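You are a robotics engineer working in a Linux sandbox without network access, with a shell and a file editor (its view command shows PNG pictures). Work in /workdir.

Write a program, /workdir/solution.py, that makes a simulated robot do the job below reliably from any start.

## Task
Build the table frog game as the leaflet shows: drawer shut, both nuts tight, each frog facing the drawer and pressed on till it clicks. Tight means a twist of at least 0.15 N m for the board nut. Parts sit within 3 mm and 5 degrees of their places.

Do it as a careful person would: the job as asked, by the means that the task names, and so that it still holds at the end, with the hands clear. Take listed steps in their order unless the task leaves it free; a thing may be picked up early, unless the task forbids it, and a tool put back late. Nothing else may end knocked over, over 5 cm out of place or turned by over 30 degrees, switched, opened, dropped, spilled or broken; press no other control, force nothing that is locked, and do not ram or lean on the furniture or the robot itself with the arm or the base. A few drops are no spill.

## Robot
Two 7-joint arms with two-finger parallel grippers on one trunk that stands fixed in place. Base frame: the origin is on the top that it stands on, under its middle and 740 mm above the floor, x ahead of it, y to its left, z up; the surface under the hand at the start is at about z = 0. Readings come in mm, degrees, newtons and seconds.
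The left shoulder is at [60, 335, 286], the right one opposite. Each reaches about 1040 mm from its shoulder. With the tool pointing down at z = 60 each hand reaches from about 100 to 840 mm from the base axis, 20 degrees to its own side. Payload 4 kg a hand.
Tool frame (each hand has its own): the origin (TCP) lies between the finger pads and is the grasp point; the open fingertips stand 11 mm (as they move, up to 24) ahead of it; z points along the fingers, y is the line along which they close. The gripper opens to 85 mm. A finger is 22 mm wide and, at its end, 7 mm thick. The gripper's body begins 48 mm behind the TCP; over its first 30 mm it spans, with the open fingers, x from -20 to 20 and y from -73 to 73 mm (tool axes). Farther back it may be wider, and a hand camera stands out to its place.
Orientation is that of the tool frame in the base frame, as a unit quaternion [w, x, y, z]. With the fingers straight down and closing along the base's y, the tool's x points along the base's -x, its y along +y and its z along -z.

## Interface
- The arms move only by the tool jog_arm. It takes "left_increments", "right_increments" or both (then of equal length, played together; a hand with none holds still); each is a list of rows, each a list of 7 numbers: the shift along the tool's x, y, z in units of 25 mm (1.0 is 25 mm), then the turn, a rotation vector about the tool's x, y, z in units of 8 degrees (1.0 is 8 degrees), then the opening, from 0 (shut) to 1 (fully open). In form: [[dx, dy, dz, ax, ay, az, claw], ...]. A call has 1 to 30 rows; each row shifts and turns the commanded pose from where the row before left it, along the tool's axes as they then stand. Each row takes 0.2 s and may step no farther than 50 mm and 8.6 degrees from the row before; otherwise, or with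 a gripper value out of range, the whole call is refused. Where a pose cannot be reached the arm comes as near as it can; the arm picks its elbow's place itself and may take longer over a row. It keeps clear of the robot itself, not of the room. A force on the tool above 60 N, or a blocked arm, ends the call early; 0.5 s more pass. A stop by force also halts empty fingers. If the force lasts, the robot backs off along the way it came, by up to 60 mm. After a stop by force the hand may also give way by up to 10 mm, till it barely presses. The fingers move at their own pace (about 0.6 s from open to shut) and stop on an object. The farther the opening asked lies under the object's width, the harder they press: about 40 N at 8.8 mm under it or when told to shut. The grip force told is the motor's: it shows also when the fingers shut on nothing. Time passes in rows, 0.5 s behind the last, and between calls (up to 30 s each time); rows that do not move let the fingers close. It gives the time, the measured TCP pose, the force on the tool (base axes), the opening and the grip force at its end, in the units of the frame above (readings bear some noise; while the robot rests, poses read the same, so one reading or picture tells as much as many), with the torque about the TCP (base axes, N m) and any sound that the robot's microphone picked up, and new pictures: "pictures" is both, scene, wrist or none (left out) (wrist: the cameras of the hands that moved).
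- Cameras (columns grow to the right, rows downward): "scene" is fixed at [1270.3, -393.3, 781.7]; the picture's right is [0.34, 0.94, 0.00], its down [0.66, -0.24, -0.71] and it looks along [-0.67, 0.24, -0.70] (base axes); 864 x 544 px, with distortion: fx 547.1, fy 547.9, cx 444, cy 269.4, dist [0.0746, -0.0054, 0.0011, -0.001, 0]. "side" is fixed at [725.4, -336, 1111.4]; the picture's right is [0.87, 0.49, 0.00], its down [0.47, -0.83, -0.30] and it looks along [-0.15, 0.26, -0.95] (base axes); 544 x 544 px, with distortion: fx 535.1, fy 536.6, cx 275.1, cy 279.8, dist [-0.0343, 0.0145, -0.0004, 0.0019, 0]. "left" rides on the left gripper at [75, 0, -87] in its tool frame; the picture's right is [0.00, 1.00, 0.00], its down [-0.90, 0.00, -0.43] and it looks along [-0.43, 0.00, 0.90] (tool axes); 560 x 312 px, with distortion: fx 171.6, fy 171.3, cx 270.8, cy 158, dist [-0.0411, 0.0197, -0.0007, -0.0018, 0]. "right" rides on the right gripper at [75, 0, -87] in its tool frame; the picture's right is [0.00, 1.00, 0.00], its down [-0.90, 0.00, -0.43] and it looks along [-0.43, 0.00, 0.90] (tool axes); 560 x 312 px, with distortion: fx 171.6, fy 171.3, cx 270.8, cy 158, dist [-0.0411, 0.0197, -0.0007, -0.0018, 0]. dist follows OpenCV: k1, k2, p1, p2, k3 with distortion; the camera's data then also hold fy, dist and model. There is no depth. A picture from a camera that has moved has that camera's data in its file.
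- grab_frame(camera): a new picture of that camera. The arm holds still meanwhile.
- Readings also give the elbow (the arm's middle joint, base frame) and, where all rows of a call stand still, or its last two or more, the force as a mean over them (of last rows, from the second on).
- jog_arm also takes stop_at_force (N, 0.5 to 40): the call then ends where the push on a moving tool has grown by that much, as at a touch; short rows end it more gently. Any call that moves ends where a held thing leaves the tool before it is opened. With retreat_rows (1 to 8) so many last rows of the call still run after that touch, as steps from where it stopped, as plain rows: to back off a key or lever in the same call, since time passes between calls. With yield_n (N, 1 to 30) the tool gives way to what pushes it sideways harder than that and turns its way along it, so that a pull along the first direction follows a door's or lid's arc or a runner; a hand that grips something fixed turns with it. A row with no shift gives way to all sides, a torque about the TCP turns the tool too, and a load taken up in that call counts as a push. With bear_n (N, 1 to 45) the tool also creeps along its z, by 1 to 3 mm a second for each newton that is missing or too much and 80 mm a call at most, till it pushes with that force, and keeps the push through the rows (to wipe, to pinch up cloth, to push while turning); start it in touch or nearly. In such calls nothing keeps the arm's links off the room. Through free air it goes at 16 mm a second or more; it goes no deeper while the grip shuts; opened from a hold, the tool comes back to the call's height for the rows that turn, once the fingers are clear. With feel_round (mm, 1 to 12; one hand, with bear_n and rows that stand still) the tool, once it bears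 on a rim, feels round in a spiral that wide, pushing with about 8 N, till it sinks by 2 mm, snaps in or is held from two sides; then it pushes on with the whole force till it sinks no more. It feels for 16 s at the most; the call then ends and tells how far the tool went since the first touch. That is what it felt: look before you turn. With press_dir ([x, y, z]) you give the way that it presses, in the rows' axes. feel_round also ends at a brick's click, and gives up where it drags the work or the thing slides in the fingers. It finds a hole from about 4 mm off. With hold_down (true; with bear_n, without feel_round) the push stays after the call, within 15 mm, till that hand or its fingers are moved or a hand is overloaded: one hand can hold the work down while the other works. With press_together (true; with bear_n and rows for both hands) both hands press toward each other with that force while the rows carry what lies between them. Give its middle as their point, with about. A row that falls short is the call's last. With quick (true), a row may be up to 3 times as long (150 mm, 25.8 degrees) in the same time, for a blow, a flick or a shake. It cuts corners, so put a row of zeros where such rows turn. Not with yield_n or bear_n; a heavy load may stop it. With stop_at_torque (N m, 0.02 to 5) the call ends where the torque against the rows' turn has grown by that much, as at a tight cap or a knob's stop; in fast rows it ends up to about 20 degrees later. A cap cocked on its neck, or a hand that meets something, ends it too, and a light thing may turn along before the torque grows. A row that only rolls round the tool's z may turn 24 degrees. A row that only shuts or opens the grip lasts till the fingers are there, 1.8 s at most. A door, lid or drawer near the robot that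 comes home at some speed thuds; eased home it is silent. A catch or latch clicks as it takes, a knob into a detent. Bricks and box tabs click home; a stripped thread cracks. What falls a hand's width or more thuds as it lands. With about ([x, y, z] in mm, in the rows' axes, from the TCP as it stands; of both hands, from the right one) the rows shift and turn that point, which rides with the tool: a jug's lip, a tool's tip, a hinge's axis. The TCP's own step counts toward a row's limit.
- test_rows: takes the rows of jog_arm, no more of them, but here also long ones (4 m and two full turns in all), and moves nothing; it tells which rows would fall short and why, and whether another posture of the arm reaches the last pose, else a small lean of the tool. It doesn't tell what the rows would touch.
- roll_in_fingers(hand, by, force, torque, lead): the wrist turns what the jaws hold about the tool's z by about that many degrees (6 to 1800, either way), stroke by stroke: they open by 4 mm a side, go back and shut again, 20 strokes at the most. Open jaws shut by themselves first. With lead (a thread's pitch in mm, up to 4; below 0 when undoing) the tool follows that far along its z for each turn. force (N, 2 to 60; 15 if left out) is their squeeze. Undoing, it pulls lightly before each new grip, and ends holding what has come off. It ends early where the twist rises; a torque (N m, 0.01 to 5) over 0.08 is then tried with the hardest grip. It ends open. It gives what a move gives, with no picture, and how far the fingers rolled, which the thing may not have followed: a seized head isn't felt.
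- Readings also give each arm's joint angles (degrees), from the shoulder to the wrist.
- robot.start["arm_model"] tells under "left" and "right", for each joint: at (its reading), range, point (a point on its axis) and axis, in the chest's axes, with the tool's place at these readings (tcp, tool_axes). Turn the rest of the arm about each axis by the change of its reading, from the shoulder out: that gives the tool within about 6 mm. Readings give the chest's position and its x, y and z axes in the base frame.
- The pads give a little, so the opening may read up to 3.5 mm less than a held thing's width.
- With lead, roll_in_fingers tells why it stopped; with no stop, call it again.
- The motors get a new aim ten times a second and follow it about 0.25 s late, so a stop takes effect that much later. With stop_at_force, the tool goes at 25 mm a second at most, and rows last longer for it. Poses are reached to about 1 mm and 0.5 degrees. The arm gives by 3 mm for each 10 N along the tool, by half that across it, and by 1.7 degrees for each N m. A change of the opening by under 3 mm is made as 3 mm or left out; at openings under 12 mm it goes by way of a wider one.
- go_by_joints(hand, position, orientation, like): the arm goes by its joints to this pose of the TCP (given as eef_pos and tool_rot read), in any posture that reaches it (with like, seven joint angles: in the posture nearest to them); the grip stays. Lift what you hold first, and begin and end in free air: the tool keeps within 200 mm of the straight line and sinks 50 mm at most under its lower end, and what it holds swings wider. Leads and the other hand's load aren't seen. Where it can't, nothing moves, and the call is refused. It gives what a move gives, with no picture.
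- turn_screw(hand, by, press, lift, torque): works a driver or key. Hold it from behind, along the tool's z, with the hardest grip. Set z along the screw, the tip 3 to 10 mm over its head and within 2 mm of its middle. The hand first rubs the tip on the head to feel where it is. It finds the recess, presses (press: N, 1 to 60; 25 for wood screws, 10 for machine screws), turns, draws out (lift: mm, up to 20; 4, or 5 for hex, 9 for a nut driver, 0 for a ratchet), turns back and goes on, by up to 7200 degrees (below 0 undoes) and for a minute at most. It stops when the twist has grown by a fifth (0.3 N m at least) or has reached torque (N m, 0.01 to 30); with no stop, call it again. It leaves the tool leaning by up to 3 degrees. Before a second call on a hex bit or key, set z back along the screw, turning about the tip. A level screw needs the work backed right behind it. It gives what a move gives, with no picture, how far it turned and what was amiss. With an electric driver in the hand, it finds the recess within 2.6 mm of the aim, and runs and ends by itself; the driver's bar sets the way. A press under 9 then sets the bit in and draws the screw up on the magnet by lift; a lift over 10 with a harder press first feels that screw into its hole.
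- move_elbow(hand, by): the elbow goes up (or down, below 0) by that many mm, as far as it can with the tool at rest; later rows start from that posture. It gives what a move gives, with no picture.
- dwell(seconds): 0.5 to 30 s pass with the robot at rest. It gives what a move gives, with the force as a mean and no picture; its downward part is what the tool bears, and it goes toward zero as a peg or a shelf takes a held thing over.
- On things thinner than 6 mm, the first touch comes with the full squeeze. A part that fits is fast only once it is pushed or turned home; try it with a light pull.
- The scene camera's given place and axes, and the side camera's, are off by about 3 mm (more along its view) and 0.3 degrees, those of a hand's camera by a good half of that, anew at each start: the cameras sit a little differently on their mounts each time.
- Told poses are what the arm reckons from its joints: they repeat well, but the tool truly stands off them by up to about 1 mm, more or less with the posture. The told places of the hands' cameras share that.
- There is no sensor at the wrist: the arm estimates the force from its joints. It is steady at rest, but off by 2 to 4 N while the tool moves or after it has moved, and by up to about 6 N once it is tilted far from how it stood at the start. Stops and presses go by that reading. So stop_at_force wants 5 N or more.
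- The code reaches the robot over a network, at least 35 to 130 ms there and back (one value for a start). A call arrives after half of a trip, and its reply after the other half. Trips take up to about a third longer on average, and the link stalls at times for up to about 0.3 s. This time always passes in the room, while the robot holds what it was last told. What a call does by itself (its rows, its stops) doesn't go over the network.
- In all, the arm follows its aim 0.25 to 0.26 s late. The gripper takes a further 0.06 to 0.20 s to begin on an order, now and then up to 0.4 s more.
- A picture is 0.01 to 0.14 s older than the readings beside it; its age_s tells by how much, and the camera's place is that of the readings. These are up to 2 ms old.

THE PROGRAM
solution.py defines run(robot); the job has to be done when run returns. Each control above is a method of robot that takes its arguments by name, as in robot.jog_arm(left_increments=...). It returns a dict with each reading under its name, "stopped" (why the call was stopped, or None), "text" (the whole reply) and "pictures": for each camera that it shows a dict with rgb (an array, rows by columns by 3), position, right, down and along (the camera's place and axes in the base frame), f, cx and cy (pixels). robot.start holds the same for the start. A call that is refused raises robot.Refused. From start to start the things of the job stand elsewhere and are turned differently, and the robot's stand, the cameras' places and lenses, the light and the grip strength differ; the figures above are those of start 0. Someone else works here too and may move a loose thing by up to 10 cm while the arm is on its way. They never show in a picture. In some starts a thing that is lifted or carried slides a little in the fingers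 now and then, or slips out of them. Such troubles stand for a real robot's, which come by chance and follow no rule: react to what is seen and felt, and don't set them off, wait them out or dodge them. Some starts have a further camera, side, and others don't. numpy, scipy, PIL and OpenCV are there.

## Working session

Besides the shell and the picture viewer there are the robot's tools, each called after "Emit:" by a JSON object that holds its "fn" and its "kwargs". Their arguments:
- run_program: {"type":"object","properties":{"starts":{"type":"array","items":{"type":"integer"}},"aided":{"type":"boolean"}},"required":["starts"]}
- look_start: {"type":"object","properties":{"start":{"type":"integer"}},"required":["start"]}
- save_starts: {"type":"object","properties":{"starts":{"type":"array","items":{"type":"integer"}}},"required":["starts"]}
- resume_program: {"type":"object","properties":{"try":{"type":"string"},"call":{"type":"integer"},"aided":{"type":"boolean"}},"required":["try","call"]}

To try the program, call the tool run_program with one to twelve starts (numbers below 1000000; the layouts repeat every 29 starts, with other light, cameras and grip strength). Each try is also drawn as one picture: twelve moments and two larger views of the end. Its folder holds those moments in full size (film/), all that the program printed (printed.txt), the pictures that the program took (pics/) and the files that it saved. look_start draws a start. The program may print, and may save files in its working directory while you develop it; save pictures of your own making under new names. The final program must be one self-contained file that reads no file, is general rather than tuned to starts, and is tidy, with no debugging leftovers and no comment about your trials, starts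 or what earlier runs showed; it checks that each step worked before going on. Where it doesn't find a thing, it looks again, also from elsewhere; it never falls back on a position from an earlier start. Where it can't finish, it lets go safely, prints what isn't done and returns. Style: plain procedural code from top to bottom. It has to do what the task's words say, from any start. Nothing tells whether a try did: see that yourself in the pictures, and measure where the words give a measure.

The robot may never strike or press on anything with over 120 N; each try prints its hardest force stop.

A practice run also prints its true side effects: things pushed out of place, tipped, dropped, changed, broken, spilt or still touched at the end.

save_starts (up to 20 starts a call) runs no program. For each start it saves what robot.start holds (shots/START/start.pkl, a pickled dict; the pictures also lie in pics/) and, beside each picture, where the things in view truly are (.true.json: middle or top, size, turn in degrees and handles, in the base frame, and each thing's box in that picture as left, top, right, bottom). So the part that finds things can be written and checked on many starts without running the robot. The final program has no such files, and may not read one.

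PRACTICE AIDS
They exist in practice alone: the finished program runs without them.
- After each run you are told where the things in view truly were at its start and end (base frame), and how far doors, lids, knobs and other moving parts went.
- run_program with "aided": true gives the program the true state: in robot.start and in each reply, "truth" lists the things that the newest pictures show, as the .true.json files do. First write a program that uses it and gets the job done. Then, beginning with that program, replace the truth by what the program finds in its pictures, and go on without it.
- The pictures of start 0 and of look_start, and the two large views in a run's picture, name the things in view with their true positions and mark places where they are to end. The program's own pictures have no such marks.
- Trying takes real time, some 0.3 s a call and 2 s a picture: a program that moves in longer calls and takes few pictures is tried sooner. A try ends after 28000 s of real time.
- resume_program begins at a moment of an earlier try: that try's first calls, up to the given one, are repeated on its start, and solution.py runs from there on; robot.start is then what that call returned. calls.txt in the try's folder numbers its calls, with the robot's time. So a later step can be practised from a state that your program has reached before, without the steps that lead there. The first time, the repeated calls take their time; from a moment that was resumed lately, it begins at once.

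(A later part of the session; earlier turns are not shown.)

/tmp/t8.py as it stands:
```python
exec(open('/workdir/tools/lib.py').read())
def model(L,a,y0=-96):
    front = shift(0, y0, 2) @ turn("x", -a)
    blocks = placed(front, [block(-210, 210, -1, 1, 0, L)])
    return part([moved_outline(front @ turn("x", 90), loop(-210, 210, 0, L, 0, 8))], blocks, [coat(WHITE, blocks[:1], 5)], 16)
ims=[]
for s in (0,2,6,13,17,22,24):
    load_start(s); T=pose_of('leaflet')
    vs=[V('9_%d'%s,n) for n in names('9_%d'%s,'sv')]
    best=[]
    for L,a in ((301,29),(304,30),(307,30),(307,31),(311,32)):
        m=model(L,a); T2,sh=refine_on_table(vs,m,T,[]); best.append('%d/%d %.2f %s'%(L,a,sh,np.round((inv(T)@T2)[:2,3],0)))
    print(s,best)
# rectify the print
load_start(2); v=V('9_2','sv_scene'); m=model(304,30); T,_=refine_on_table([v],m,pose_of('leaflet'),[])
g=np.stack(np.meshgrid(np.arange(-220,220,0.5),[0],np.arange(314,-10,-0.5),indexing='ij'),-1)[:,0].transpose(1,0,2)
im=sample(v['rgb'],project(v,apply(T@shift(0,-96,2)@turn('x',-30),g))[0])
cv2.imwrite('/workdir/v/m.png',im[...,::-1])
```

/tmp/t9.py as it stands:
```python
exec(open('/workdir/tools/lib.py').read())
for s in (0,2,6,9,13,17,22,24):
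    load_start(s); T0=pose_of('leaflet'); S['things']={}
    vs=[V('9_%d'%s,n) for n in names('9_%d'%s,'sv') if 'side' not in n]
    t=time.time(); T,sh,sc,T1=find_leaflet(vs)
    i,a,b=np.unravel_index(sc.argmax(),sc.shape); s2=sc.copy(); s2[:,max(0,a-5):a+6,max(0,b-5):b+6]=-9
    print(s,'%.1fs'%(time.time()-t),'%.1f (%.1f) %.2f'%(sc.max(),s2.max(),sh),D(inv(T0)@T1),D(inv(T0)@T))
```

```bash
cd /workdir && cat dev/h_find.py dev/x_dbg.py dev/t8.py dev/t9.py
```

```text
# ---------------------------------------------------------------- finding things by their colours

EVIDENCE = np.array([  # for a colour that is expected (row), what it counts when this one is seen (column)
    # unknown grey white red brown wood brass green blue
    [0, 0, 0, 0, 0, 0, 0, 0, 0],
    [0, 0, 0, 0, 0, 0, 0, 0, 0],
    [0, -0.4, 1, -0.3, -0.3, -0.3, -0.3, -0.3, -0.3],
    [0, -1, -0.5, 1, 0.2, -0.4, -0.4, -0.5, -0.5],
    [0, -1, -1, 0.4, 1, 0.2, -0.3, -0.5, -0.5],
    [0, -1, -1, -0.4, 0.2, 1, 0.3, -0.5, -0.5],
    [0, -1, -0.2, -0.3, 0.3, 0.7, 1, -0.5, -0.5],
    [0, -0.7, -1, -0.3, -0.3, -0.3, -0.3, 1, -0.3],
    [0, -0.7, -1, 0, -0.3, -0.3, 0, 0, 1],
    [0, 0.3, 1, -1, -1, -1, -1, -1, -1],
    [0, -0.4, -0.7, 0.5, 0.5, 0.5, 1, 1, 0.3]])

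MIDDLE = np.array([450.0, 0.0, 0.0])  # of what the arms can reach
AWAY = shift(0, 0, -5000)  # the pose of a thing that has not been found


def colours_in(view):
    """Each pixel's colour, judged against the table's grey."""
    if "colours" not in view:
        table = np.mgrid[0:900:12, -350:350:12, 0:1].reshape(3, -1).T.astype(float)
        table = table[in_picture(view, *project(view, table))]
        table = table[~hidden(view["pose"][:3, 3], table, view["screens"] + thing_blocks(), 5)]
        seen = sample(view["soft"], project(view, table)[0]) if len(table) > 50 else view["soft"].reshape(-1, 3)
        plain = (np.ptp(seen, axis=1) < 0.38 * seen.max(1)) & (seen.max(1) > 30)
        grey = np.median(seen[plain], 0) if plain.any() else 128
        hue, saturation, value = cv2.split(cv2.cvtColor(np.float32(view["soft"] / grey), cv2.COLOR_RGB2HSV))
        by_hue = np.array([RED, BROWN, WOOD, BRASS, UNKNOWN, GREEN, UNKNOWN, BLUE, UNKNOWN, RED])
        colours = by_hue[np.digitize(hue, [9.5, 21.5, 31, 60, 95, 180, 195, 265, 335])]
        plain = saturation < np.where(colours >= GREEN, 0.17, 0.24)
        colours[plain] = np.where(value > 1.3, WHITE, GREY)[plain]
        colours[value < np.where(plain, 0.3, 0.14)] = UNKNOWN
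        view["colours"] = colours
    return view["colours"]


def colours_at(view, points, screens, only=np.arange(9) > 0):
    """The colours seen toward these points; unknown where something known stands before them."""
    pixels, depth = project(view, points)
    inside = in_picture(view, pixels, depth)
    colours = np.zeros(len(points), int)
    colours[inside] = colours_in(view)[tuple(np.round(pixels[inside]).astype(int).T[::-1])]
    ask = np.flatnonzero(only[colours])
    colours[ask[hidden(view["pose"][:3, 3], points[ask], view["screens"] + screens, 3)]] = UNKNOWN
    return colours, inside


def level_grid(centre, cell, count):
    """A square of count by count points round the centre, at its height."""
    steps = (np.arange(count) - count // 2) * cell
    return np.stack(np.meshgrid(steps, steps, [0], indexing="ij"), -1).reshape(-1, 3) + centre


def main_colour(skin):
    return np.bincount(skin[skin[:, 3] != BROWN, 3].astype(int)).argmax()


def likely_spots(views, skin, cell, centre, radius, screens, count):
    """Where, within the radius round the centre, the pictures agree in showing the skin's main colour amid grey."""
    main = main_colour(skin)
    cell = max(1.5 * cell, radius / 130)
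    size = 2 * int(radius / cell) + 1
    grid = level_grid([*centre[:2], np.median(skin[skin[:, 3] == main, 2])], cell, size)
    colours, inside = map(np.array, zip(*(colours_at(view, grid, screens, EVIDENCE[main] > 0.5) for view in views)))
    votes, grey = ((seen.sum(0) / (inside.sum(0) + 0.3 * len(views))).reshape(size, size) ** 2
                   for seen in (EVIDENCE[main][colours] > 0.5, colours == GREY))
    width = skin[:, :2].std(0).mean() / cell
    votes = ndimage.gaussian_filter(votes, width) - ndimage.gaussian_filter(votes, 2.5 * width)
    votes *= 0.02 + ndimage.gaussian_filter(grey, 2.5 * width)
    peaks = np.flatnonzero((votes == ndimage.maximum_filter(votes, int(3 * width) + 2)) & (votes > 1e-4))
    return grid[peaks[np.argsort(-votes.ravel()[peaks])[:count]]]


def best_views(views, spot, cell, screens):
    """The few views that show the spot largest, most from above and least hidden."""
    near = level_grid(spot, 4 * cell, 5)
    worth = [np.mean(colours_at(view, near, screens)[0] != UNKNOWN) ** 2 * view["K"][0, 0] ** 0.7
             * (view["pose"][2, 3] - spot[2]) / np.sum((view["pose"][:3, 3] - spot) ** 2) for view in views]
    return [views[i] for i in np.argsort(worth)[::-1][:3] if worth[i] >= 0.4 * max(worth)]


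def match(view, skin, cell, spot, yaws, screens):
    """How well the view shows the skin, for each turn and each shift on a grid round the spot: 1 at best."""
    size = 64
    eye = view["pose"][:3, 3] - spot
    seen = colours_at(view, level_grid(spot, cell, size), screens)[0].reshape(size, size)
    scale = eye[2] / np.maximum(eye[2] - (skin[:, 2] - spot[2]), 20)
    turned = np.exp(1j * np.radians(yaws))[:, None] * (skin[:, 0] + 1j * skin[:, 1])
    cast = (complex(*eye[:2]) * (1 - scale) + turned * scale) / cell
    rows, columns = (np.clip(np.round(c).astype(int) + size // 2, 0, size - 1) for c in (cast.real, cast.imag))
    drawn = np.zeros((len(yaws), size, size), np.uint8)
    drawn[np.arange(len(yaws))[:, None], rows, columns] = skin[:, 3]
    own = np.unique(drawn)[1:]
    around = ndimage.maximum_filter(drawn > 0, (1, 5, 5)) & (drawn == 0)
    pairs = [(drawn == c, EVIDENCE[c][seen]) for c in own] + [(around, -0.5 * (seen > GREY) - 0.5 * (EVIDENCE[own].max(0)[seen] > 0.5))]
    total = sum(np.conj(fft.rfft2(np.float32(a))) * fft.rfft2(np.float32(b)) for a, b in pairs)
    return fft.fftshift(fft.irfft2(total), (1, 2))[:, 20:45, 20:45] / (drawn > 0).sum((1, 2))[:, None, None]


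def shape_of(name):
    """The model of a thing together with all that it bears."""
    parts = [(inv(pose_of(name)) @ pose_of(n), kind_of(n)) for n in S["things"] if rides(n, name)]
    return {**kind_of(name), "blocks": blocks_on(name), "skin": np.concatenate([moved_skin(T, p["skin"]) for T, p in parts]),
            "outline": np.concatenate([moved_outline(T, p["outline"]) for T, p in parts])}


def on_table(part, T):
    """The nearest pose in which the part rests on the table."""
    rest = max(part["rests"], key=lambda rest: rest[2, :3] @ T[2, :3])
    frame = T @ inv(rest)
    return flat(*frame[:2, 3], yaw_of(frame)) @ rest


def refine(views, part, T, spreads, screens, reaches=(8, 5, 3, 2, 1.5), axes=np.eye(4)):
    """Fits a pose by shifts and turns along these axes; returns it and the share of the outline that is found."""
    middle = shift(*apply(T, part["middle"]) - axes[:3, 3]) @ axes
    rest = inv(middle) @ T
    x, share = fit_outline([(view, part, lambda x: middle @ nudge(x) @ rest, screens) for view in views], spreads, reaches)
    return middle @ nudge(x) @ rest, share


def refine_on_table(views, part, T, screens, reaches=(8, 5, 3, 2, 1.5)):
    T = on_table(part, T)
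    rocking = 0.15 if T[2, 2] > 0.9 else 2.5
    return refine(views, part, T, [6, 6, 0.6, rocking, rocking, 6 if part["symmetry"] > 10 else 0.01], screens, reaches)


def best_fit(fit, T, step, enough):
    """Starts a fit from T, then from a step to each side of it, as it may have caught on a neighbouring edge."""
    best = fit(T)
    for aside in np.concatenate([np.diag([step, step, 6]), -np.diag([step, step, 6])]):
        if best[1] < enough:
            best = max(best, fit(T @ flat(*aside)), key=lambda result: result[1])
    return best


def search(name, views, centre, radius, count):
    """For the likeliest spots round the centre: how well the thing fits there, and in which pose; the best first."""
    part, screens = shape_of(name), thing_blocks(name)
    cell, skin, yaws = part["cell"], part["skin"], np.arange(0, part["symmetry"], 10.0)
    middle = skin[skin[:, 3] == main_colour(skin), :3].mean(0)
    rests = [shift(*-apply(rest, middle) * [1, 1, 0]) @ rest for rest in part["rests"]]
    results = []
    for spot in likely_spots(views, moved_skin(rests[-1], skin), cell, centre, radius, screens, count):
        best, matches, fits = best_views(views, spot, cell, screens), [], []
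        for rest in rests:
            lying = moved_skin(rest, skin)
            scores = np.mean([match(view, lying[np.argsort(lying[:, 2])], cell, spot, yaws, screens) for view in best], 0)
            tops = scores.max((1, 2))
            for i in np.flatnonzero((tops >= np.roll(tops, 1)) & (tops >= np.roll(tops, -1))):
                offset = (np.array(np.unravel_index(scores[i].argmax(), scores[i].shape)) - 12) * cell
                matches.append((float(tops[i]), flat(*spot[:2] + offset, yaws[i]) @ rest))
        matches.sort(key=lambda m: -m[0])
        for score, T in matches[:5]:
            if score > max(0.05, matches[0][0] - 0.2):
                T, share = refine_on_table(best, part, T, screens, (5, 3, 2, 1.5))
                fits.append((0.5 * score + share, T, score))
        for _, T, score in sorted(fits, key=lambda f: -f[0])[:1]:
            T, share = best_fit(lambda T: refine_on_table(best, part, T, screens), T, cell, 0.75 if cell > 3 else 0)
            results.append((0.5 * score + share, T, share))
    return sorted(results, key=lambda f: -f[0])


def find_in(views, name, centre, radius):
    """Looks for a thing in these pictures and, once the hands may go low, makes sure of it from close by."""
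    part = kind_of(name)
    put(name, AWAY)
    for merit, T, share in search(name, views, centre, radius, 6)[:4]:
        DBG('  far', name, '%.2f %.2f' % (merit, share), P(T))
        if S["ground"] is TABLE:
            middle, distance = apply(T, part["middle"]), 180 + 10 * part["cell"]
            close = [view for view in views if np.linalg.norm(apply(view["pose"], (0, 0, distance)) - middle) < 80]
            if len(close) < 2:
                put(name, T)
                close = views_round(middle, 2, distance)
                views += close
                put(name, AWAY)
            merit, T, share = (search(name, close, middle, 110, 3) + [(0, T, 0)])[0] if close else (0, T, 0)
            DBG('  near', name, '%.2f %.2f' % (merit, share), P(T))
        if merit > (0.82 if S["ground"] is TABLE else 0.58):
            put(name, T)
            return True
    return False


def find_leaflet(views):
    """Puts the leaflet where its print is seen best, and tells whether its outline lies there too."""
    part, size = KINDS["leaflet"], 128
    cell, skin = part["cell"], part["skin"]
    seen = {z: np.array([colours_at(view, level_grid(MIDDLE + z * UP, cell, size), [])[0] for view in views]) for z in set(skin[:, 2])}
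    layers = [(EVIDENCE[int(c)][seen[z]].sum(0) / (np.sum(seen[z] > 0, 0) + 1.5)).reshape(size, size) for z, c in skin[:, 2:]]
    yaws = np.arange(0, 360, 4)
    steps = [np.round(apply(turn("z", yaw), skin[:, :3])[:, :2] / cell).astype(int) for yaw in yaws]
    scores = np.array([sum(np.roll(layer, -step, (0, 1)) for layer, step in zip(layers, row)) for row in steps])
    i, *place = np.unravel_index(scores.argmax(), scores.shape)
    T, share = refine_on_table(views, part, flat(*MIDDLE[:2] + (np.array(place) - size // 2) * cell, yaws[i]), [], (12, 8, 5, 3, 2))
    DBG('  leaflet %.1f %.2f' % (scores.max(), share), P(T))
    put("leaflet", T)
    return share > 0.3


def find(name, views):
    """Looks for a thing all over the table: in these pictures first, then in new ones from elsewhere."""
    for aside in (0, 50, -50, 100):
        if aside or not views:
            views[:] = overview(aside)
        if find_leaflet(views) if name == "leaflet" else find_in(views, name, MIDDLE, 750):
            return
    raise Stuck(f"the {name} isn't to be seen")


def find_again(name):
    """Looks for a thing that isn't where it was: first round its last place, then everywhere."""
    last = pose_of(name)[:3, 3] * [1, 1, 0]
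    if not is_found(name) or not find_in(views_round(last, 2, 320), name, last, 200):
        find(name, [])


def calibrate(hand):
    """Finds how a hand's camera sits on its mount, from pictures of the cabinet from four sides."""
    def fit(T):
        shots = [(view, KINDS["cabinet"], lambda x, eye=view["pose"]: eye @ nudge(x[:6]) @ inv(eye) @ T @ flat(*x[6:]),
                  thing_blocks("cabinet")) for view in views]
        x, share = fit_outline(shots, [2, 2, 3, 0.25, 0.25, 0.25, 8, 8, 3], (10, 6, 4, 3, 2, 1.5))
        return (inv(nudge(x[:6])), T @ flat(*x[6:])), share

    for _ in range(3):
        views = views_round(apply(pose_of("cabinet"), (0, 0, 50)), 4, 230, hand)
        (mount, T), share = best_fit(fit, pose_of("cabinet"), 8, 0.8)
        DBG('  mount', hand, D(mount), P(T), '%.2f' % share)
        if share > 0.65:
            S["mount"][hand] = mount
            put("cabinet", T)
            return
        for _, T, _ in search("cabinet", views[-1:], pose_of("cabinet")[:3, 3], 200, 1):
            put("cabinet", T)
    raise Trouble("the cabinet isn't to be seen clearly")


def known_table():
    """The outline round all things and the arms' feet: the table is sure to reach that far."""
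    points = [apply(pose_of(name), kind_of(name)["skin"][:, :3]) for name in S["things"]]
    points += [ring(*column(hand)[0][:3, 3], 50)[:, :3] for hand in HANDS]
    return cv2.convexHull(np.float32(np.concatenate(points)[:, :2]))


def survey():
    """Finds every thing on the table, and how the cameras sit on the hands."""
    for name in ("leaflet", "cabinet", "holder", "drawer", "board", "wheel", "big frog", "small frog 1", "small frog 2", "nut 1", "nut 2"):
        S["things"][name] = {"kind": name.rstrip(" 12"), "on": None, "pose": AWAY}
    names = list(S["things"])
    for name, y in (("divider 1", -50), ("divider 2", 0), ("backboard", 50)):
        S["things"][name] = {"kind": name.rstrip(" 12"), "on": "holder", "pose": shift(0, y, 10)}
    for hand in HANDS:
        glide(hand, raised(tool(hand), max(0, 340 - tool(hand)[2, 3])), pace=40)
    S["ground"], views = UNSEEN, []
    for name in names[:5]:
        find(name, views)
    S["ground"] = TABLE
    for hand in HANDS[::-1]:
        calibrate(hand)
    for name in names[5:]:
        find(name, views)
    S["table"] = known_table()


import pickle, time, sys, os
np.set_printoptions(precision=2, suppress=True, linewidth=170)
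def P(T):
    return '[%.1f %.1f %.1f | yaw %.1f tilt %.1f]' % (*T[:3, 3], yaw_of(T), np.degrees(np.arccos(min(1, abs(T[2, 2])))))
def D(T):
    return '[%.2f %.2f %.2f | %.2f %.2f %.2f]' % (*T[:3, 3], *rotvec(T))
def DBG(*a):
    line = '%6.1f c%d ' % (S['now'].get('t', 0), S.get('calls', 0)) + ' '.join(str(x) for x in a)
    if S.get('log'): open('log.txt', 'a').write(line + '\n')
    else: print(line)
TRUE_KIND = {'frog game cabinet': 'cabinet', 'lane drawer': 'drawer', 'lane divider': 'divider', 'painted backboard': 'backboard', 'hole board': 'board', 'mill wheel': 'wheel', 'board nut': 'nut', 'big brass frog': 'big frog', 'small brass frog': 'small frog', 'leaflet': 'leaflet', 'board holder': 'holder'}
def things_from_truth(truth):
    S['things'] = {}
    count = {}
    for t in truth:
        k = TRUE_KIND[t['name']]; count[k] = count.get(k, 0) + 1
        name = k + ' %d' % count[k] if k in ('divider', 'nut', 'small frog') else k
        T = flat(*t['centre'][:2], t['yaw'], 10 if k in ('divider', 'backboard') else 0)
        S['things'][name] = {'kind': k, 'on': None, 'pose': T, 'true': t}
    if 'holder' not in S['things']:
        S['things']['holder'] = {'kind': 'holder', 'on': None, 'pose': pose_of('backboard') @ shift(0, -50, -10)}
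CENTRE = {'cabinet': (0, 0, 40), 'backboard': (0, 0, 64), 'divider': (0, 0, 15.5), 'drawer': (0, 0, 19), 'board': (0, 0, 18.5), 'wheel': (0, 0, 12.7), 'nut': (0, 0, 6.5), 'big frog': (0, -1.7, 28), 'small frog': (0, -1.2, 21.5), 'holder': (0, 0, 11)}
def ERR(name, T):
    kind = S['things'][name]['kind']; c = apply(T, CENTRE.get(kind, (0, 0, 0)))
    ts = [t for t in S.get('truth', []) if TRUE_KIND.get(t['name']) == kind]
    if not ts: return ''
    t = min(ts, key=lambda t: np.linalg.norm(c - t['centre']))
    e = c - t['centre']; dy = (yaw_of(T) - t['yaw'] + KINDS[kind]['symmetry'] / 2) % KINDS[kind]['symmetry'] - KINDS[kind]['symmetry'] / 2
    dt = np.degrees(np.arccos(np.clip(T[2, 2], -1, 1))) - t['tilt']
    return 'ERR%s %.1f %.1f %.1f y%.1f t%.1f' % ('!' if np.abs(e).max() > 2.5 or (kind not in ('nut',) and t['tilt'] < 20 and abs(dy) > 3) else '', *e, dy, dt)
def save_view(name, view):
    pickle.dump({k: v for k, v in view.items() if k != 'soft'}, open(name + '.pkl', 'wb'))
class Spy:
    """counts calls and logs stops"""
    def __init__(self, robot): self.robot = robot; self.Refused = robot.Refused; self.start = robot.start
    def __getattr__(self, name):
        def f(**k):
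            S['calls'] = S.get('calls', 0) + 1
            try: r = getattr(self.robot, name)(**k)
            except self.Refused as e:
                S['calls'] -= 1; DBG('    REFUSED', name, e, {a: np.round(b, 1) for a, b in k.items() if 'increments' not in a and a != 'hand'}, 'from', joints(k['hand']) if 'hand' in k else ''); raise
            if r.get('truth'): S['truth'] = r['truth']
            extra = [l for l in r.get('text', '').split('\n') if l and not l.startswith(('left_', 'right_', 't:', 'chest', 'stops so far')) and 'joints allow' not in l] if name != 'grab_frame' else []
            if r.get('stopped') or extra: DBG('    <%s>' % name, {a: b for a, b in k.items() if 'increments' not in a and a not in ('position', 'orientation', 'like')}, ' / '.join(extra).replace('the force on the tool changed by as much as was asked', 'touch').replace("; the commanded pose now lies on the row's line, as far along as the tool got", '')[:600])
            return r
        return f
_look = look
def look(camera):
    v = _look(camera)
    S['pics'] = S.get('pics', 0) + 1
    if S.get('log'):
        w = {k: x for k, x in v.items() if k not in ('soft',)}; w['things'] = {n: dict(t) for n, t in S['things'].items()}; w['poses'] = {n: pose_of(n) for n in S['things']}; w['S'] = {k: x for k, x in S.items() if k not in ('robot', 'now', 'ground')}; w['now'] = {k: x for k, x in S['now'].items() if k not in ('pictures', 'truth', 'arm_model')}
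        pickle.dump(w, open('v%04d.pkl' % S['calls'], 'wb'))
    return v
def checkpoint(name):
    pickle.dump({k: v for k, v in S.items() if k not in ('robot', 'now', 'ground')}, open('ck_%s.pkl' % name.replace(' ', '_'), 'wb'))
    DBG('== checkpoint', name, 'cpu %.0f' % time.process_time(), 'pics', S.get('pics'))
def dev_begin(robot, ck=None):
    if ck:
        d = pickle.load(open(ck, 'rb')); S.update(d.get('S', d)); S.update(robot=Spy(robot), now=robot.start, ground=TABLE)
        robot.start.setdefault('pictures', {}); robot.start['pictures'] = dict.fromkeys(['scene'])
    else: begin(Spy(robot))
    S['log'] = True


def true_report():
    truth = {}
    for camera in ('scene', 'side', 'left', 'right'):
        try: r = S['robot'].robot.grab_frame(camera=camera)
        except Exception as e: continue
        for t in r.get('truth') or []: truth[t['name'], tuple(t['centre'])] = t
    pickle.dump(list(truth.values()), open('truth_end.pkl', 'wb'))


def build_from(first):
    try:
        for name in list(PLACES)[list(PLACES).index(first):]:
            build(name); checkpoint(name)
        print('ALL DONE')
    except (Trouble, Stuck) as t: print('GAVE UP', t)
    true_report()


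def run(robot):
    dev_begin(robot)
    survey(); checkpoint('survey')
    build_from('drawer')
```

```bash
cd /workdir && cat dev/i_handle.py
```

```text
# ---------------------------------------------------------------- choosing a hand and a grip

def options_for(name):
    """Each grip of a thing with each hand; those that went wrong before cost more."""
    return [{**grip, "hand": hand, "key": (name, hand, i), "cost": grip["cost"] + S["failures"].get((name, hand, i), 0)}
            for hand in HANDS for i, grip in enumerate(kind_of(name)["grips"])]


def off_table(poses, option):
    """Whether the hand keeps off the table at each of these tool poses."""
    blocks = hand_blocks(option["width"])
    return (clearance(poses, blocks[:10], [TABLE]) > 0.5) & (clearance(poses, blocks[10:], [TABLE]) > 8)


def workable(name, options, track, stage):
    """The options with which a thing can be led along a track of its poses, and be let go at the end; the best first.

    Each gets, under the stage's name, the posture to begin in: "take" goes the way backward, "put" forward."""
    found = []
    for hand in HANDS:
        still = thing_blocks(name, *HANDS) + POST + [column(other(hand))]
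        mine = [option for option in options if option["hand"] == hand and off_table(track[-1] @ option["pose"], option)[0]]
        poses = [o["pose"] @ o["slant"] if stage == "take" else o["pose"] for o in mine]
        paths = np.array([[T @ pose for T in track] + [backed(track[-1] @ pose, d) for d in (20, 45, 70)] for pose in poses])
        rooms = np.array([clearance(path, hand_blocks(o["gape"]), still + [column(hand)]).min() for o, path in zip(mine, paths)])
        free = np.flatnonzero(rooms > 0.5)
        if len(free):
            Q, costs = postures_for(hand, paths[free] if stage == "take" else paths[free, ::-1], still + [TABLE])
            found += [{**mine[i], stage: q, "cost": mine[i]["cost"] + cost + 3 * max(0, 8 - rooms[i])}
                      for i, q, cost in zip(free, Q, costs) if np.isfinite(cost)]
    return sorted(found, key=lambda option: option["cost"])


def downward(T):
    return [raised(T, 70), raised(T, 25), T]


def on_known_table(spots, inset):
    """Which spots lie so far inside the part of the table that is known: among the things and the arms' feet."""
    return np.array([cv2.pointPolygonTest(S["table"], spot.tolist(), True) > inset for spot in spots])


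def table_poses(inset, step, turns):
    spots = level_grid(MIDDLE, step, 1500 // step)[:, :2]
    return np.array([shift(*spot) for spot in spots[on_known_table(spots, inset)]])[:, None] @ [turn("z", yaw) for yaw in turns]


def awkwardness(spots):
    """Grows where an arm has to stretch for a spot, or to fold."""
    far = np.linalg.norm(np.reshape(spots, (-1, 1, 2)) - [S["arm"][hand]["points"][1, :2] for hand in HANDS], axis=2)
    near = np.minimum(far.min(1) - 330, np.linalg.norm(np.reshape(spots, (-1, 2)), axis=1) - 280)
    return 0.1 * np.maximum(0, far.max(1) - 560) + 0.2 * np.maximum(0, -near)


def free_poses(name, rest, reserved):
    """Poses in which a thing could rest on the table, clear of everything, the roomy and handy ones first."""
    skin = apply(rest, kind_of(name)["skin"][:, :3])
    middle, half = (skin.max(0) + skin.min(0))[:2] / 2, np.ptp(skin, axis=0)[:2] / 2
    frames = table_poses(10 + half.min() / 2, 20, yaw_of(pose_of("cabinet")) + np.arange(0, 360, 45)).reshape(-1, 4, 4)
    still = thing_blocks(name, *HANDS) + POST + [column(hand) for hand in HANDS]
    room = clearance(frames, [block(-half[0], half[0], -half[1], half[1], 0, 150)], still + list(reserved), 80.0)
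    cost = awkwardness(frames[:, :2, 3]) - 0.4 * room + 0.01 * np.linalg.norm(frames[:, :2, 3] - pose_of(name)[:2, 3], axis=1)
    cost += RANDOM.uniform(0, 15, len(cost))
    return [frames[i] @ shift(*-middle) @ rest for i in np.argsort(cost) if room[i] > 8]


def plan_stopover(name, taking, wanted, reserved):
    """A grip, and a pose on the table from which one of the wanted grips can be had, or from which it can be stood up."""
    lying = max(kind_of(name)["rests"], key=lambda rest: rest[2, :3] @ pose_of(name)[2, :3])
    standing = [o for o in options_for(name) if off_table(np.array([o["tipped"], lying]) @ o["pose"], o).all()]
    for rest, later, first in ((np.eye(4), wanted, taking), (lying, standing, [{**o, "tipped": np.eye(4)} for o in taking])):
        first = [{**o, "pose": o["tipped"] @ o["pose"]} for o in first if off_table(rest @ o["tipped"] @ o["pose"], o)[0]][:8]
        plans = []
        for T in free_poses(name, rest, reserved)[:80] if first and later else []:
            putting = workable(name, first, downward(T), "put")
            again = putting and workable(name, later[:10], downward(T)[1:], "take")
            if again:
                best = putting[0]
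                plans.append((best["cost"] + again[0]["cost"] + len(plans), {**best, "pose": inv(best["tipped"]) @ best["pose"]}, T @ best["tipped"]))
            if len(plans) == 8:
                break
        if plans:
            return min(plans, key=lambda plan: plan[0])
    return np.inf, None, None


# ---------------------------------------------------------------- keeping track of things

def locate(views, name, slack=3.0):
    """Corrects the pose of a thing, after that of what bears it, by pictures; slack is how far off it may be."""
    part, on = shape_of(name), S["things"][name]["on"]
    if on:
        locate(views, on, slack)
    T, screens = pose_of(name), thing_blocks(name)
    starts = [T]
    if on == "holder":
        starts += [T @ turn("x", lean) for lean in (-5, 5, -10, 10)]
    if part["round"]:
        starts += [T @ turn("z", spun) for spun in range(30, 360, 30)]
    if on:
        spreads, axes = np.array([0.6, 0.6, 0.4, 1, 0.4, 0.4]) * slack, T
    else:
        rocking = 0.2 if T[2, 2] > 0.9 else 2.5
        spreads, axes = np.array([slack, slack, 0.3 * slack, rocking, rocking, slack]), np.eye(4)
        starts = [on_table(part, start) for start in starts] if slack > 1 else starts
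    spreads[5] = 0.01 if part["symmetry"] <= 10 else 12 if part["round"] and T[2, 2] > 0.9 else spreads[5]
    fit = lambda T: refine(views, part, T, spreads, screens, (4, 3, 2, 1.5), axes)
    fits = [best_fit(fit, starts[0], 4, 0.7)] + [fit(start) for start in starts[1:]]
    if on is None and slack > 1 and max(share for _, share in fits) < 0.72:
        fits += [fit(found) for merit, found, _ in search(name, views, T[:3, 3], 110, 2) if merit > 0.82]
    T, share = fits[np.argmax([share + 0.04 * (i == 0) for i, (_, share) in enumerate(fits)])]
    DBG('  locate', name, '%.2f' % share, D(inv(pose_of(name)) @ T), 'others %.2f' % max([f[1] for f in fits if gap(f[0], T)[1] > 20] + [0]) if part["round"] else '', len(views), ERR(name, T))
    if share < (0.58 if part["round"] else 0.5):
        S["lost"].add(name)
        raise Trouble(f"the {name} isn't where it was")
    far, angle = gap(pose_of(name), T)
    put(name, T, on)
    if far > 15 or (angle > 15 and part["symmetry"] > 10):
        raise Trouble(f"the {name} has moved")


def inspect(name):
    """Corrects the pose of a thing by pictures from two sides; tells whether one of them at least shows it there."""
    views = views_round(apply(pose_of(name), kind_of(name)["middle"]), 2, 200 if kind_of(name)["cell"] > 3 else 160)
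    for some in [views, views] + [[view] for view in views]:
        lost = set(S["lost"])
        try:
            locate(some, name)
            return True
        except Trouble:
            S["lost"] = lost
    return False


def see_held(views, hand):
    """Corrects, by pictures, how a thing sits in the fingers: it may have slid down or swung between the pads."""
    name = held_by(hand)
    part, grip = kind_of(name), S["things"][name]["grip"]["pose"]
    seat = S["things"][name]["pose"] @ grip
    seat = seat if part["round"] else nudge([seat[0, 3], 0, seat[2, 3], 0, rotvec(seat)[1], 0])
    axes = tool(hand) @ shift(0, 0, fingertip(opening_of(hand)) - 8)
    axes = axes @ turn("y", np.degrees(np.arctan2(-axes[2, 0], -axes[2, 2])))
    spreads = [len(views), 0.5, 4, 0.5 if part["round"] else 1.5, 4, 0.01 if part["symmetry"] <= 10 else 8 if part["round"] else 1.5]
    part = {**part, "middle": apply(inv(pose_of(name)), axes[:3, 3])}
    fits = [refine(views, part, raised(tool(hand) @ start @ inv(grip), -down), spreads, thing_blocks(name), axes=axes)
            for start in (seat, np.eye(4)) for down in (0, 5, 10)]
    T, share = fits[np.argmax([share + 0.03 * (i == 0) for i, (_, share) in enumerate(fits)])]
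    DBG('  held', name, '%.2f' % share, D(inv(tool(hand)) @ T @ grip), len(views), ERR(name, T))
    if share > 0.45:
        put(name, T, hand)


def find_lost():
    """Looks again for each thing that wasn't where it was thought to be."""
    for name in S["things"]:
        if name in S["lost"]:
            if not is_found(name) or not inspect(name):
                find_again(name)
            S["lost"].discard(name)


# ---------------------------------------------------------------- taking and putting

def let_go(hand):
    """Opens the fingers and draws the hand back; what it held stays on the table unless it is told otherwise."""
    name = held_by(hand)
    put(name, pose_of(name))
    set_claw(hand, S["things"][name]["grip"]["gape"])
    glide(hand, backed(tool(hand), 70), pace=15)


def come_near(option):
    """Brings a hand, with its fingers set, to where it begins its way to a grip."""
    park(other(option["hand"]))
    set_claw(option["hand"], option["gape"])
    travel(option["hand"], option["take"])


def pick(name, option):
    """Takes a thing with this hand and grip, and lifts it."""
    hand = option["hand"]
    S["failures"][option["key"]] = S["failures"].get(option["key"], 0) + 15
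    DBG('pick', name, option["key"], '%.0f' % option["cost"], P(pose_of(name)), P(pose_of(name) @ option["pose"]))
    come_near(option)
    locate([look(hand)], name)
    grasp = pose_of(name) @ option["pose"] @ option["slant"]
    glide(hand, backed(grasp, 60), backed(grasp, 30), pace=12)
    glide(hand, grasp, pace=5, stop_at_force=10)
    arrived = gap(tool(hand), grasp)[0] < 3
    if arrived:
        glide(hand, blend(grasp, pose_of(name) @ option["pose"], 0.65), pace=2)
        set_claw(hand, 0)
    DBG('  grasp', D(inv(grasp) @ tool(hand)), 'opening', opening_of(hand), 'of', option["width"], S["now"][hand + "_grip_force"])
    if not arrived or abs(opening_of(hand) - option["width"] + 1) > 4.5:
        set_claw(hand, option["gape"])
        glide(hand, backed(tool(hand), 70), pace=15)
        S["lost"].add(name)
        raise Trouble(f"the fingers didn't get hold of the {name}")
    seated = S["things"][name]["on"]
    x, _, z = (inv(tool(hand)) @ pose_of(name) @ option["pose"])[:3, 3]
    S["things"][name].update(on=hand, pose=shift(x, 0, z) @ inv(option["pose"]), grip=option)
    if not seated:
        glide(hand, raised(tool(hand), 25), pace=6)
    elif glide(hand, raised(tool(hand), 25), pace=4, stop_at_force=9):
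        let_go(hand)
        put(name, pose_of(name), seated)
        raise Trouble(f"the {name} is stuck in the {seated}")
    glide(hand, backed(tool(hand), 45), pace=12)
    S["failures"][option["key"]] -= 15
    see_held([look(hand)], hand)


def holding(name, T):
    """The tool pose that brings a held thing into this pose."""
    return T @ inv(S["things"][name]["pose"])


def set_down(hand, T):
    """Lowers the held thing onto the table."""
    name = held_by(hand)
    see_held([look(hand)], hand)
    glide(hand, holding(name, raised(T, 60)), holding(name, raised(T, 20)), pace=12)
    glide(hand, holding(name, raised(T, -2)), pace=4, stop_at_force=7)
    DBG('  set down', name, D(inv(T) @ pose_of(name)), S["now"][hand + "_ft_force"])
    if pose_of(name)[2, 3] - T[2, 3] > 7:
        glide(hand, raised(tool(hand), 60), pace=12)
        raise Trouble(f"something is in the way under the {name}")
    let_go(hand)
    put(name, on_table(kind_of(name), pose_of(name)))
    locate([look(hand)], name)


def carry(name, option):
    """Takes a thing, unless the hand has it already, and brings it to the start of the option's track."""
    if not held_by(option["hand"]):
        pick(name, option)
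    park(other(option["hand"]))
    travel(option["hand"], option["put"])


def takings(name, options):
    """Of these options, the ones by which a thing can be taken now; or the one by which it is held."""
    thing = S["things"][name]
    if thing["on"] in HANDS:
        return [{**thing["grip"], "pose": inv(thing["pose"]), "cost": 0}]
    return workable(name, options, downward(pose_of(name))[1:], "take")


def finals(name):
    return sorted((option for option in options_for(name) if option["final"]), key=lambda option: option["cost"])


def move_aside(name, wanted, reserved=()):
    _, option, T = plan_stopover(name, takings(name, options_for(name)), wanted, reserved)
    if option is None:
        raise Trouble(f"there is no way to move the {name} to a free spot")
    DBG('stopover', name, P(T))
    carry(name, option)
    set_down(option["hand"], T)


def fetch(name, track):
    """Brings a thing to the start of a track, in a grip that can lead it along that; returns the hand."""
    for _ in range(4):
        ending = workable(name, finals(name), track, "put")
        direct = workable(name, [option for option in takings(name, ending) if option["final"]], track, "put")
        DBG('fetch', name, len(ending), len(direct), ['%.0f' % o["cost"] for o in direct[:3]])
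        if direct:
            carry(name, direct[0])
            return direct[0]["hand"]
        if not ending:
            break
        move_aside(name, ending)
    raise Trouble(f"no grip leads the {name} to its place")


def reach_for(name, ways, track):
    """Brings an empty hand, in the best of these grips, to the last of a thing's poses; returns the hand and the grip."""
    options = workable(name, [{**grip, "hand": hand} for hand in HANDS for grip in ways], track, "take")
    if not options:
        raise Trouble(f"no hand gets at the {name}")
    come_near(options[0])
    glide(options[0]["hand"], track[-1] @ options[0]["pose"], pace=10, stop_at_force=12)
    return options[0]["hand"], options[0]["pose"]


def watch(hand):
    """A hand's own camera sees a plate in its fingers edge on: brings the other hand to where it sees the face."""
    T = pose_of(held_by(hand))
    busy = arm_blocks(hand, joints(hand)) + placed(tool(hand), blocks_on(hand))
    poses = [aimed(T[:3, 3] - 20 * UP, distance, yaw_of(T) + face + aside, lean)
             for aside in (0, -20, 20, -40, 40, -55, 55) for distance, lean in ((270, -30), (330, -25)) for face in (90, 270)]
    S["watched"] = go_to(other(hand), poses, busy + placed(shift(0, 0, -75), busy))
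    DBG('  watch', S["watched"], D(inv(T) @ tool(other(hand)) @ MOUNT))


def pictures_of_work(hand, slack):
    """A hand's picture of the cabinet and, if the other hand watches, that one's too, set right by the cabinet."""
    views = [look(hand)]
    if S["watched"]:
        locate(views, "cabinet", slack)
        second, T = look(other(hand)), pose_of("cabinet")
        seen, share = best_fit(lambda T: refine([second], shape_of("cabinet"), T, [2, 2, 2, 0.2, 0.2, 0.3], thing_blocks("cabinet")), T, 3, 0.75)
        DBG('  witness', '%.2f' % share, D(inv(T) @ seen))
        views.append({**second, "pose": T @ inv(seen) @ second["pose"]})
    return views


def look_at_work(hand, base, slack):
    """Corrects, by pictures, the poses of what a hand holds and of the thing that it is to go into."""
    views = pictures_of_work(hand, slack)
    see_held(views, hand)
    locate(views, base, slack)


def aim(hand, base, goal):
    """Brings the held thing into a pose given in another thing's frame, by pictures that show them both."""
    name = held_by(hand)
    for slack in (3, 1, 1, 1):
        look_at_work(hand, base, slack)
        far, angle = gap(pose_of(name), pose_of(base) @ goal)
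        DBG('  aim', D(inv(pose_of(base) @ goal) @ pose_of(name)))
        glide(hand, holding(name, pose_of(base) @ goal), pace=10, stop_at_force=12)
        if far < 2 and angle < 1.5:
            return


def insert(hand, base, goal, depth, way=-UP):
    """Leads the held thing along a way, by depth, into its goal; where it catches, it feels for the opening.

    The goal and the way are given in the base's frame. A thing that is wedged is left as it is."""
    name = held_by(hand)

    def left():
        return (goal - inv(pose_of(base)) @ pose_of(name))[:3, 3] @ way

    def slide(far):
        stopped = glide(hand, shift(*pose_of(base)[:3, :3] @ way * far) @ tool(hand), pace=4, stop_at_force=7)
        DBG('  slid', D(inv(pose_of(base) @ goal) @ pose_of(name)), S["now"][hand + "_ft_force"])
        return stopped

    for feel in (2, 3, 4):
        aim(hand, base, shift(*-(depth + 4) * way) @ goal)
        slide(left() + 1)
        if left() > max(depth - 4, depth / 2):
            bear(hand, pose_of(base)[:3, :3] @ way, 9, feel_round=feel)
            DBG('  felt', D(inv(pose_of(base) @ goal) @ pose_of(name)), S["now"][hand + "_ft_force"])
        if 2 < left() < depth - 2:
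            slide(left() + 1)
        see_held(pictures_of_work(hand, 1), hand)
        DBG('  inserted', D(inv(pose_of(base) @ goal) @ pose_of(name)), S["now"][hand + "_ft_force"])
        if left() < 2 + 0.06 * depth or (slide(left() - depth - 8) and left() < depth - 2):
            return
    raise Trouble(f"the {name} doesn't go into the {base}")
```

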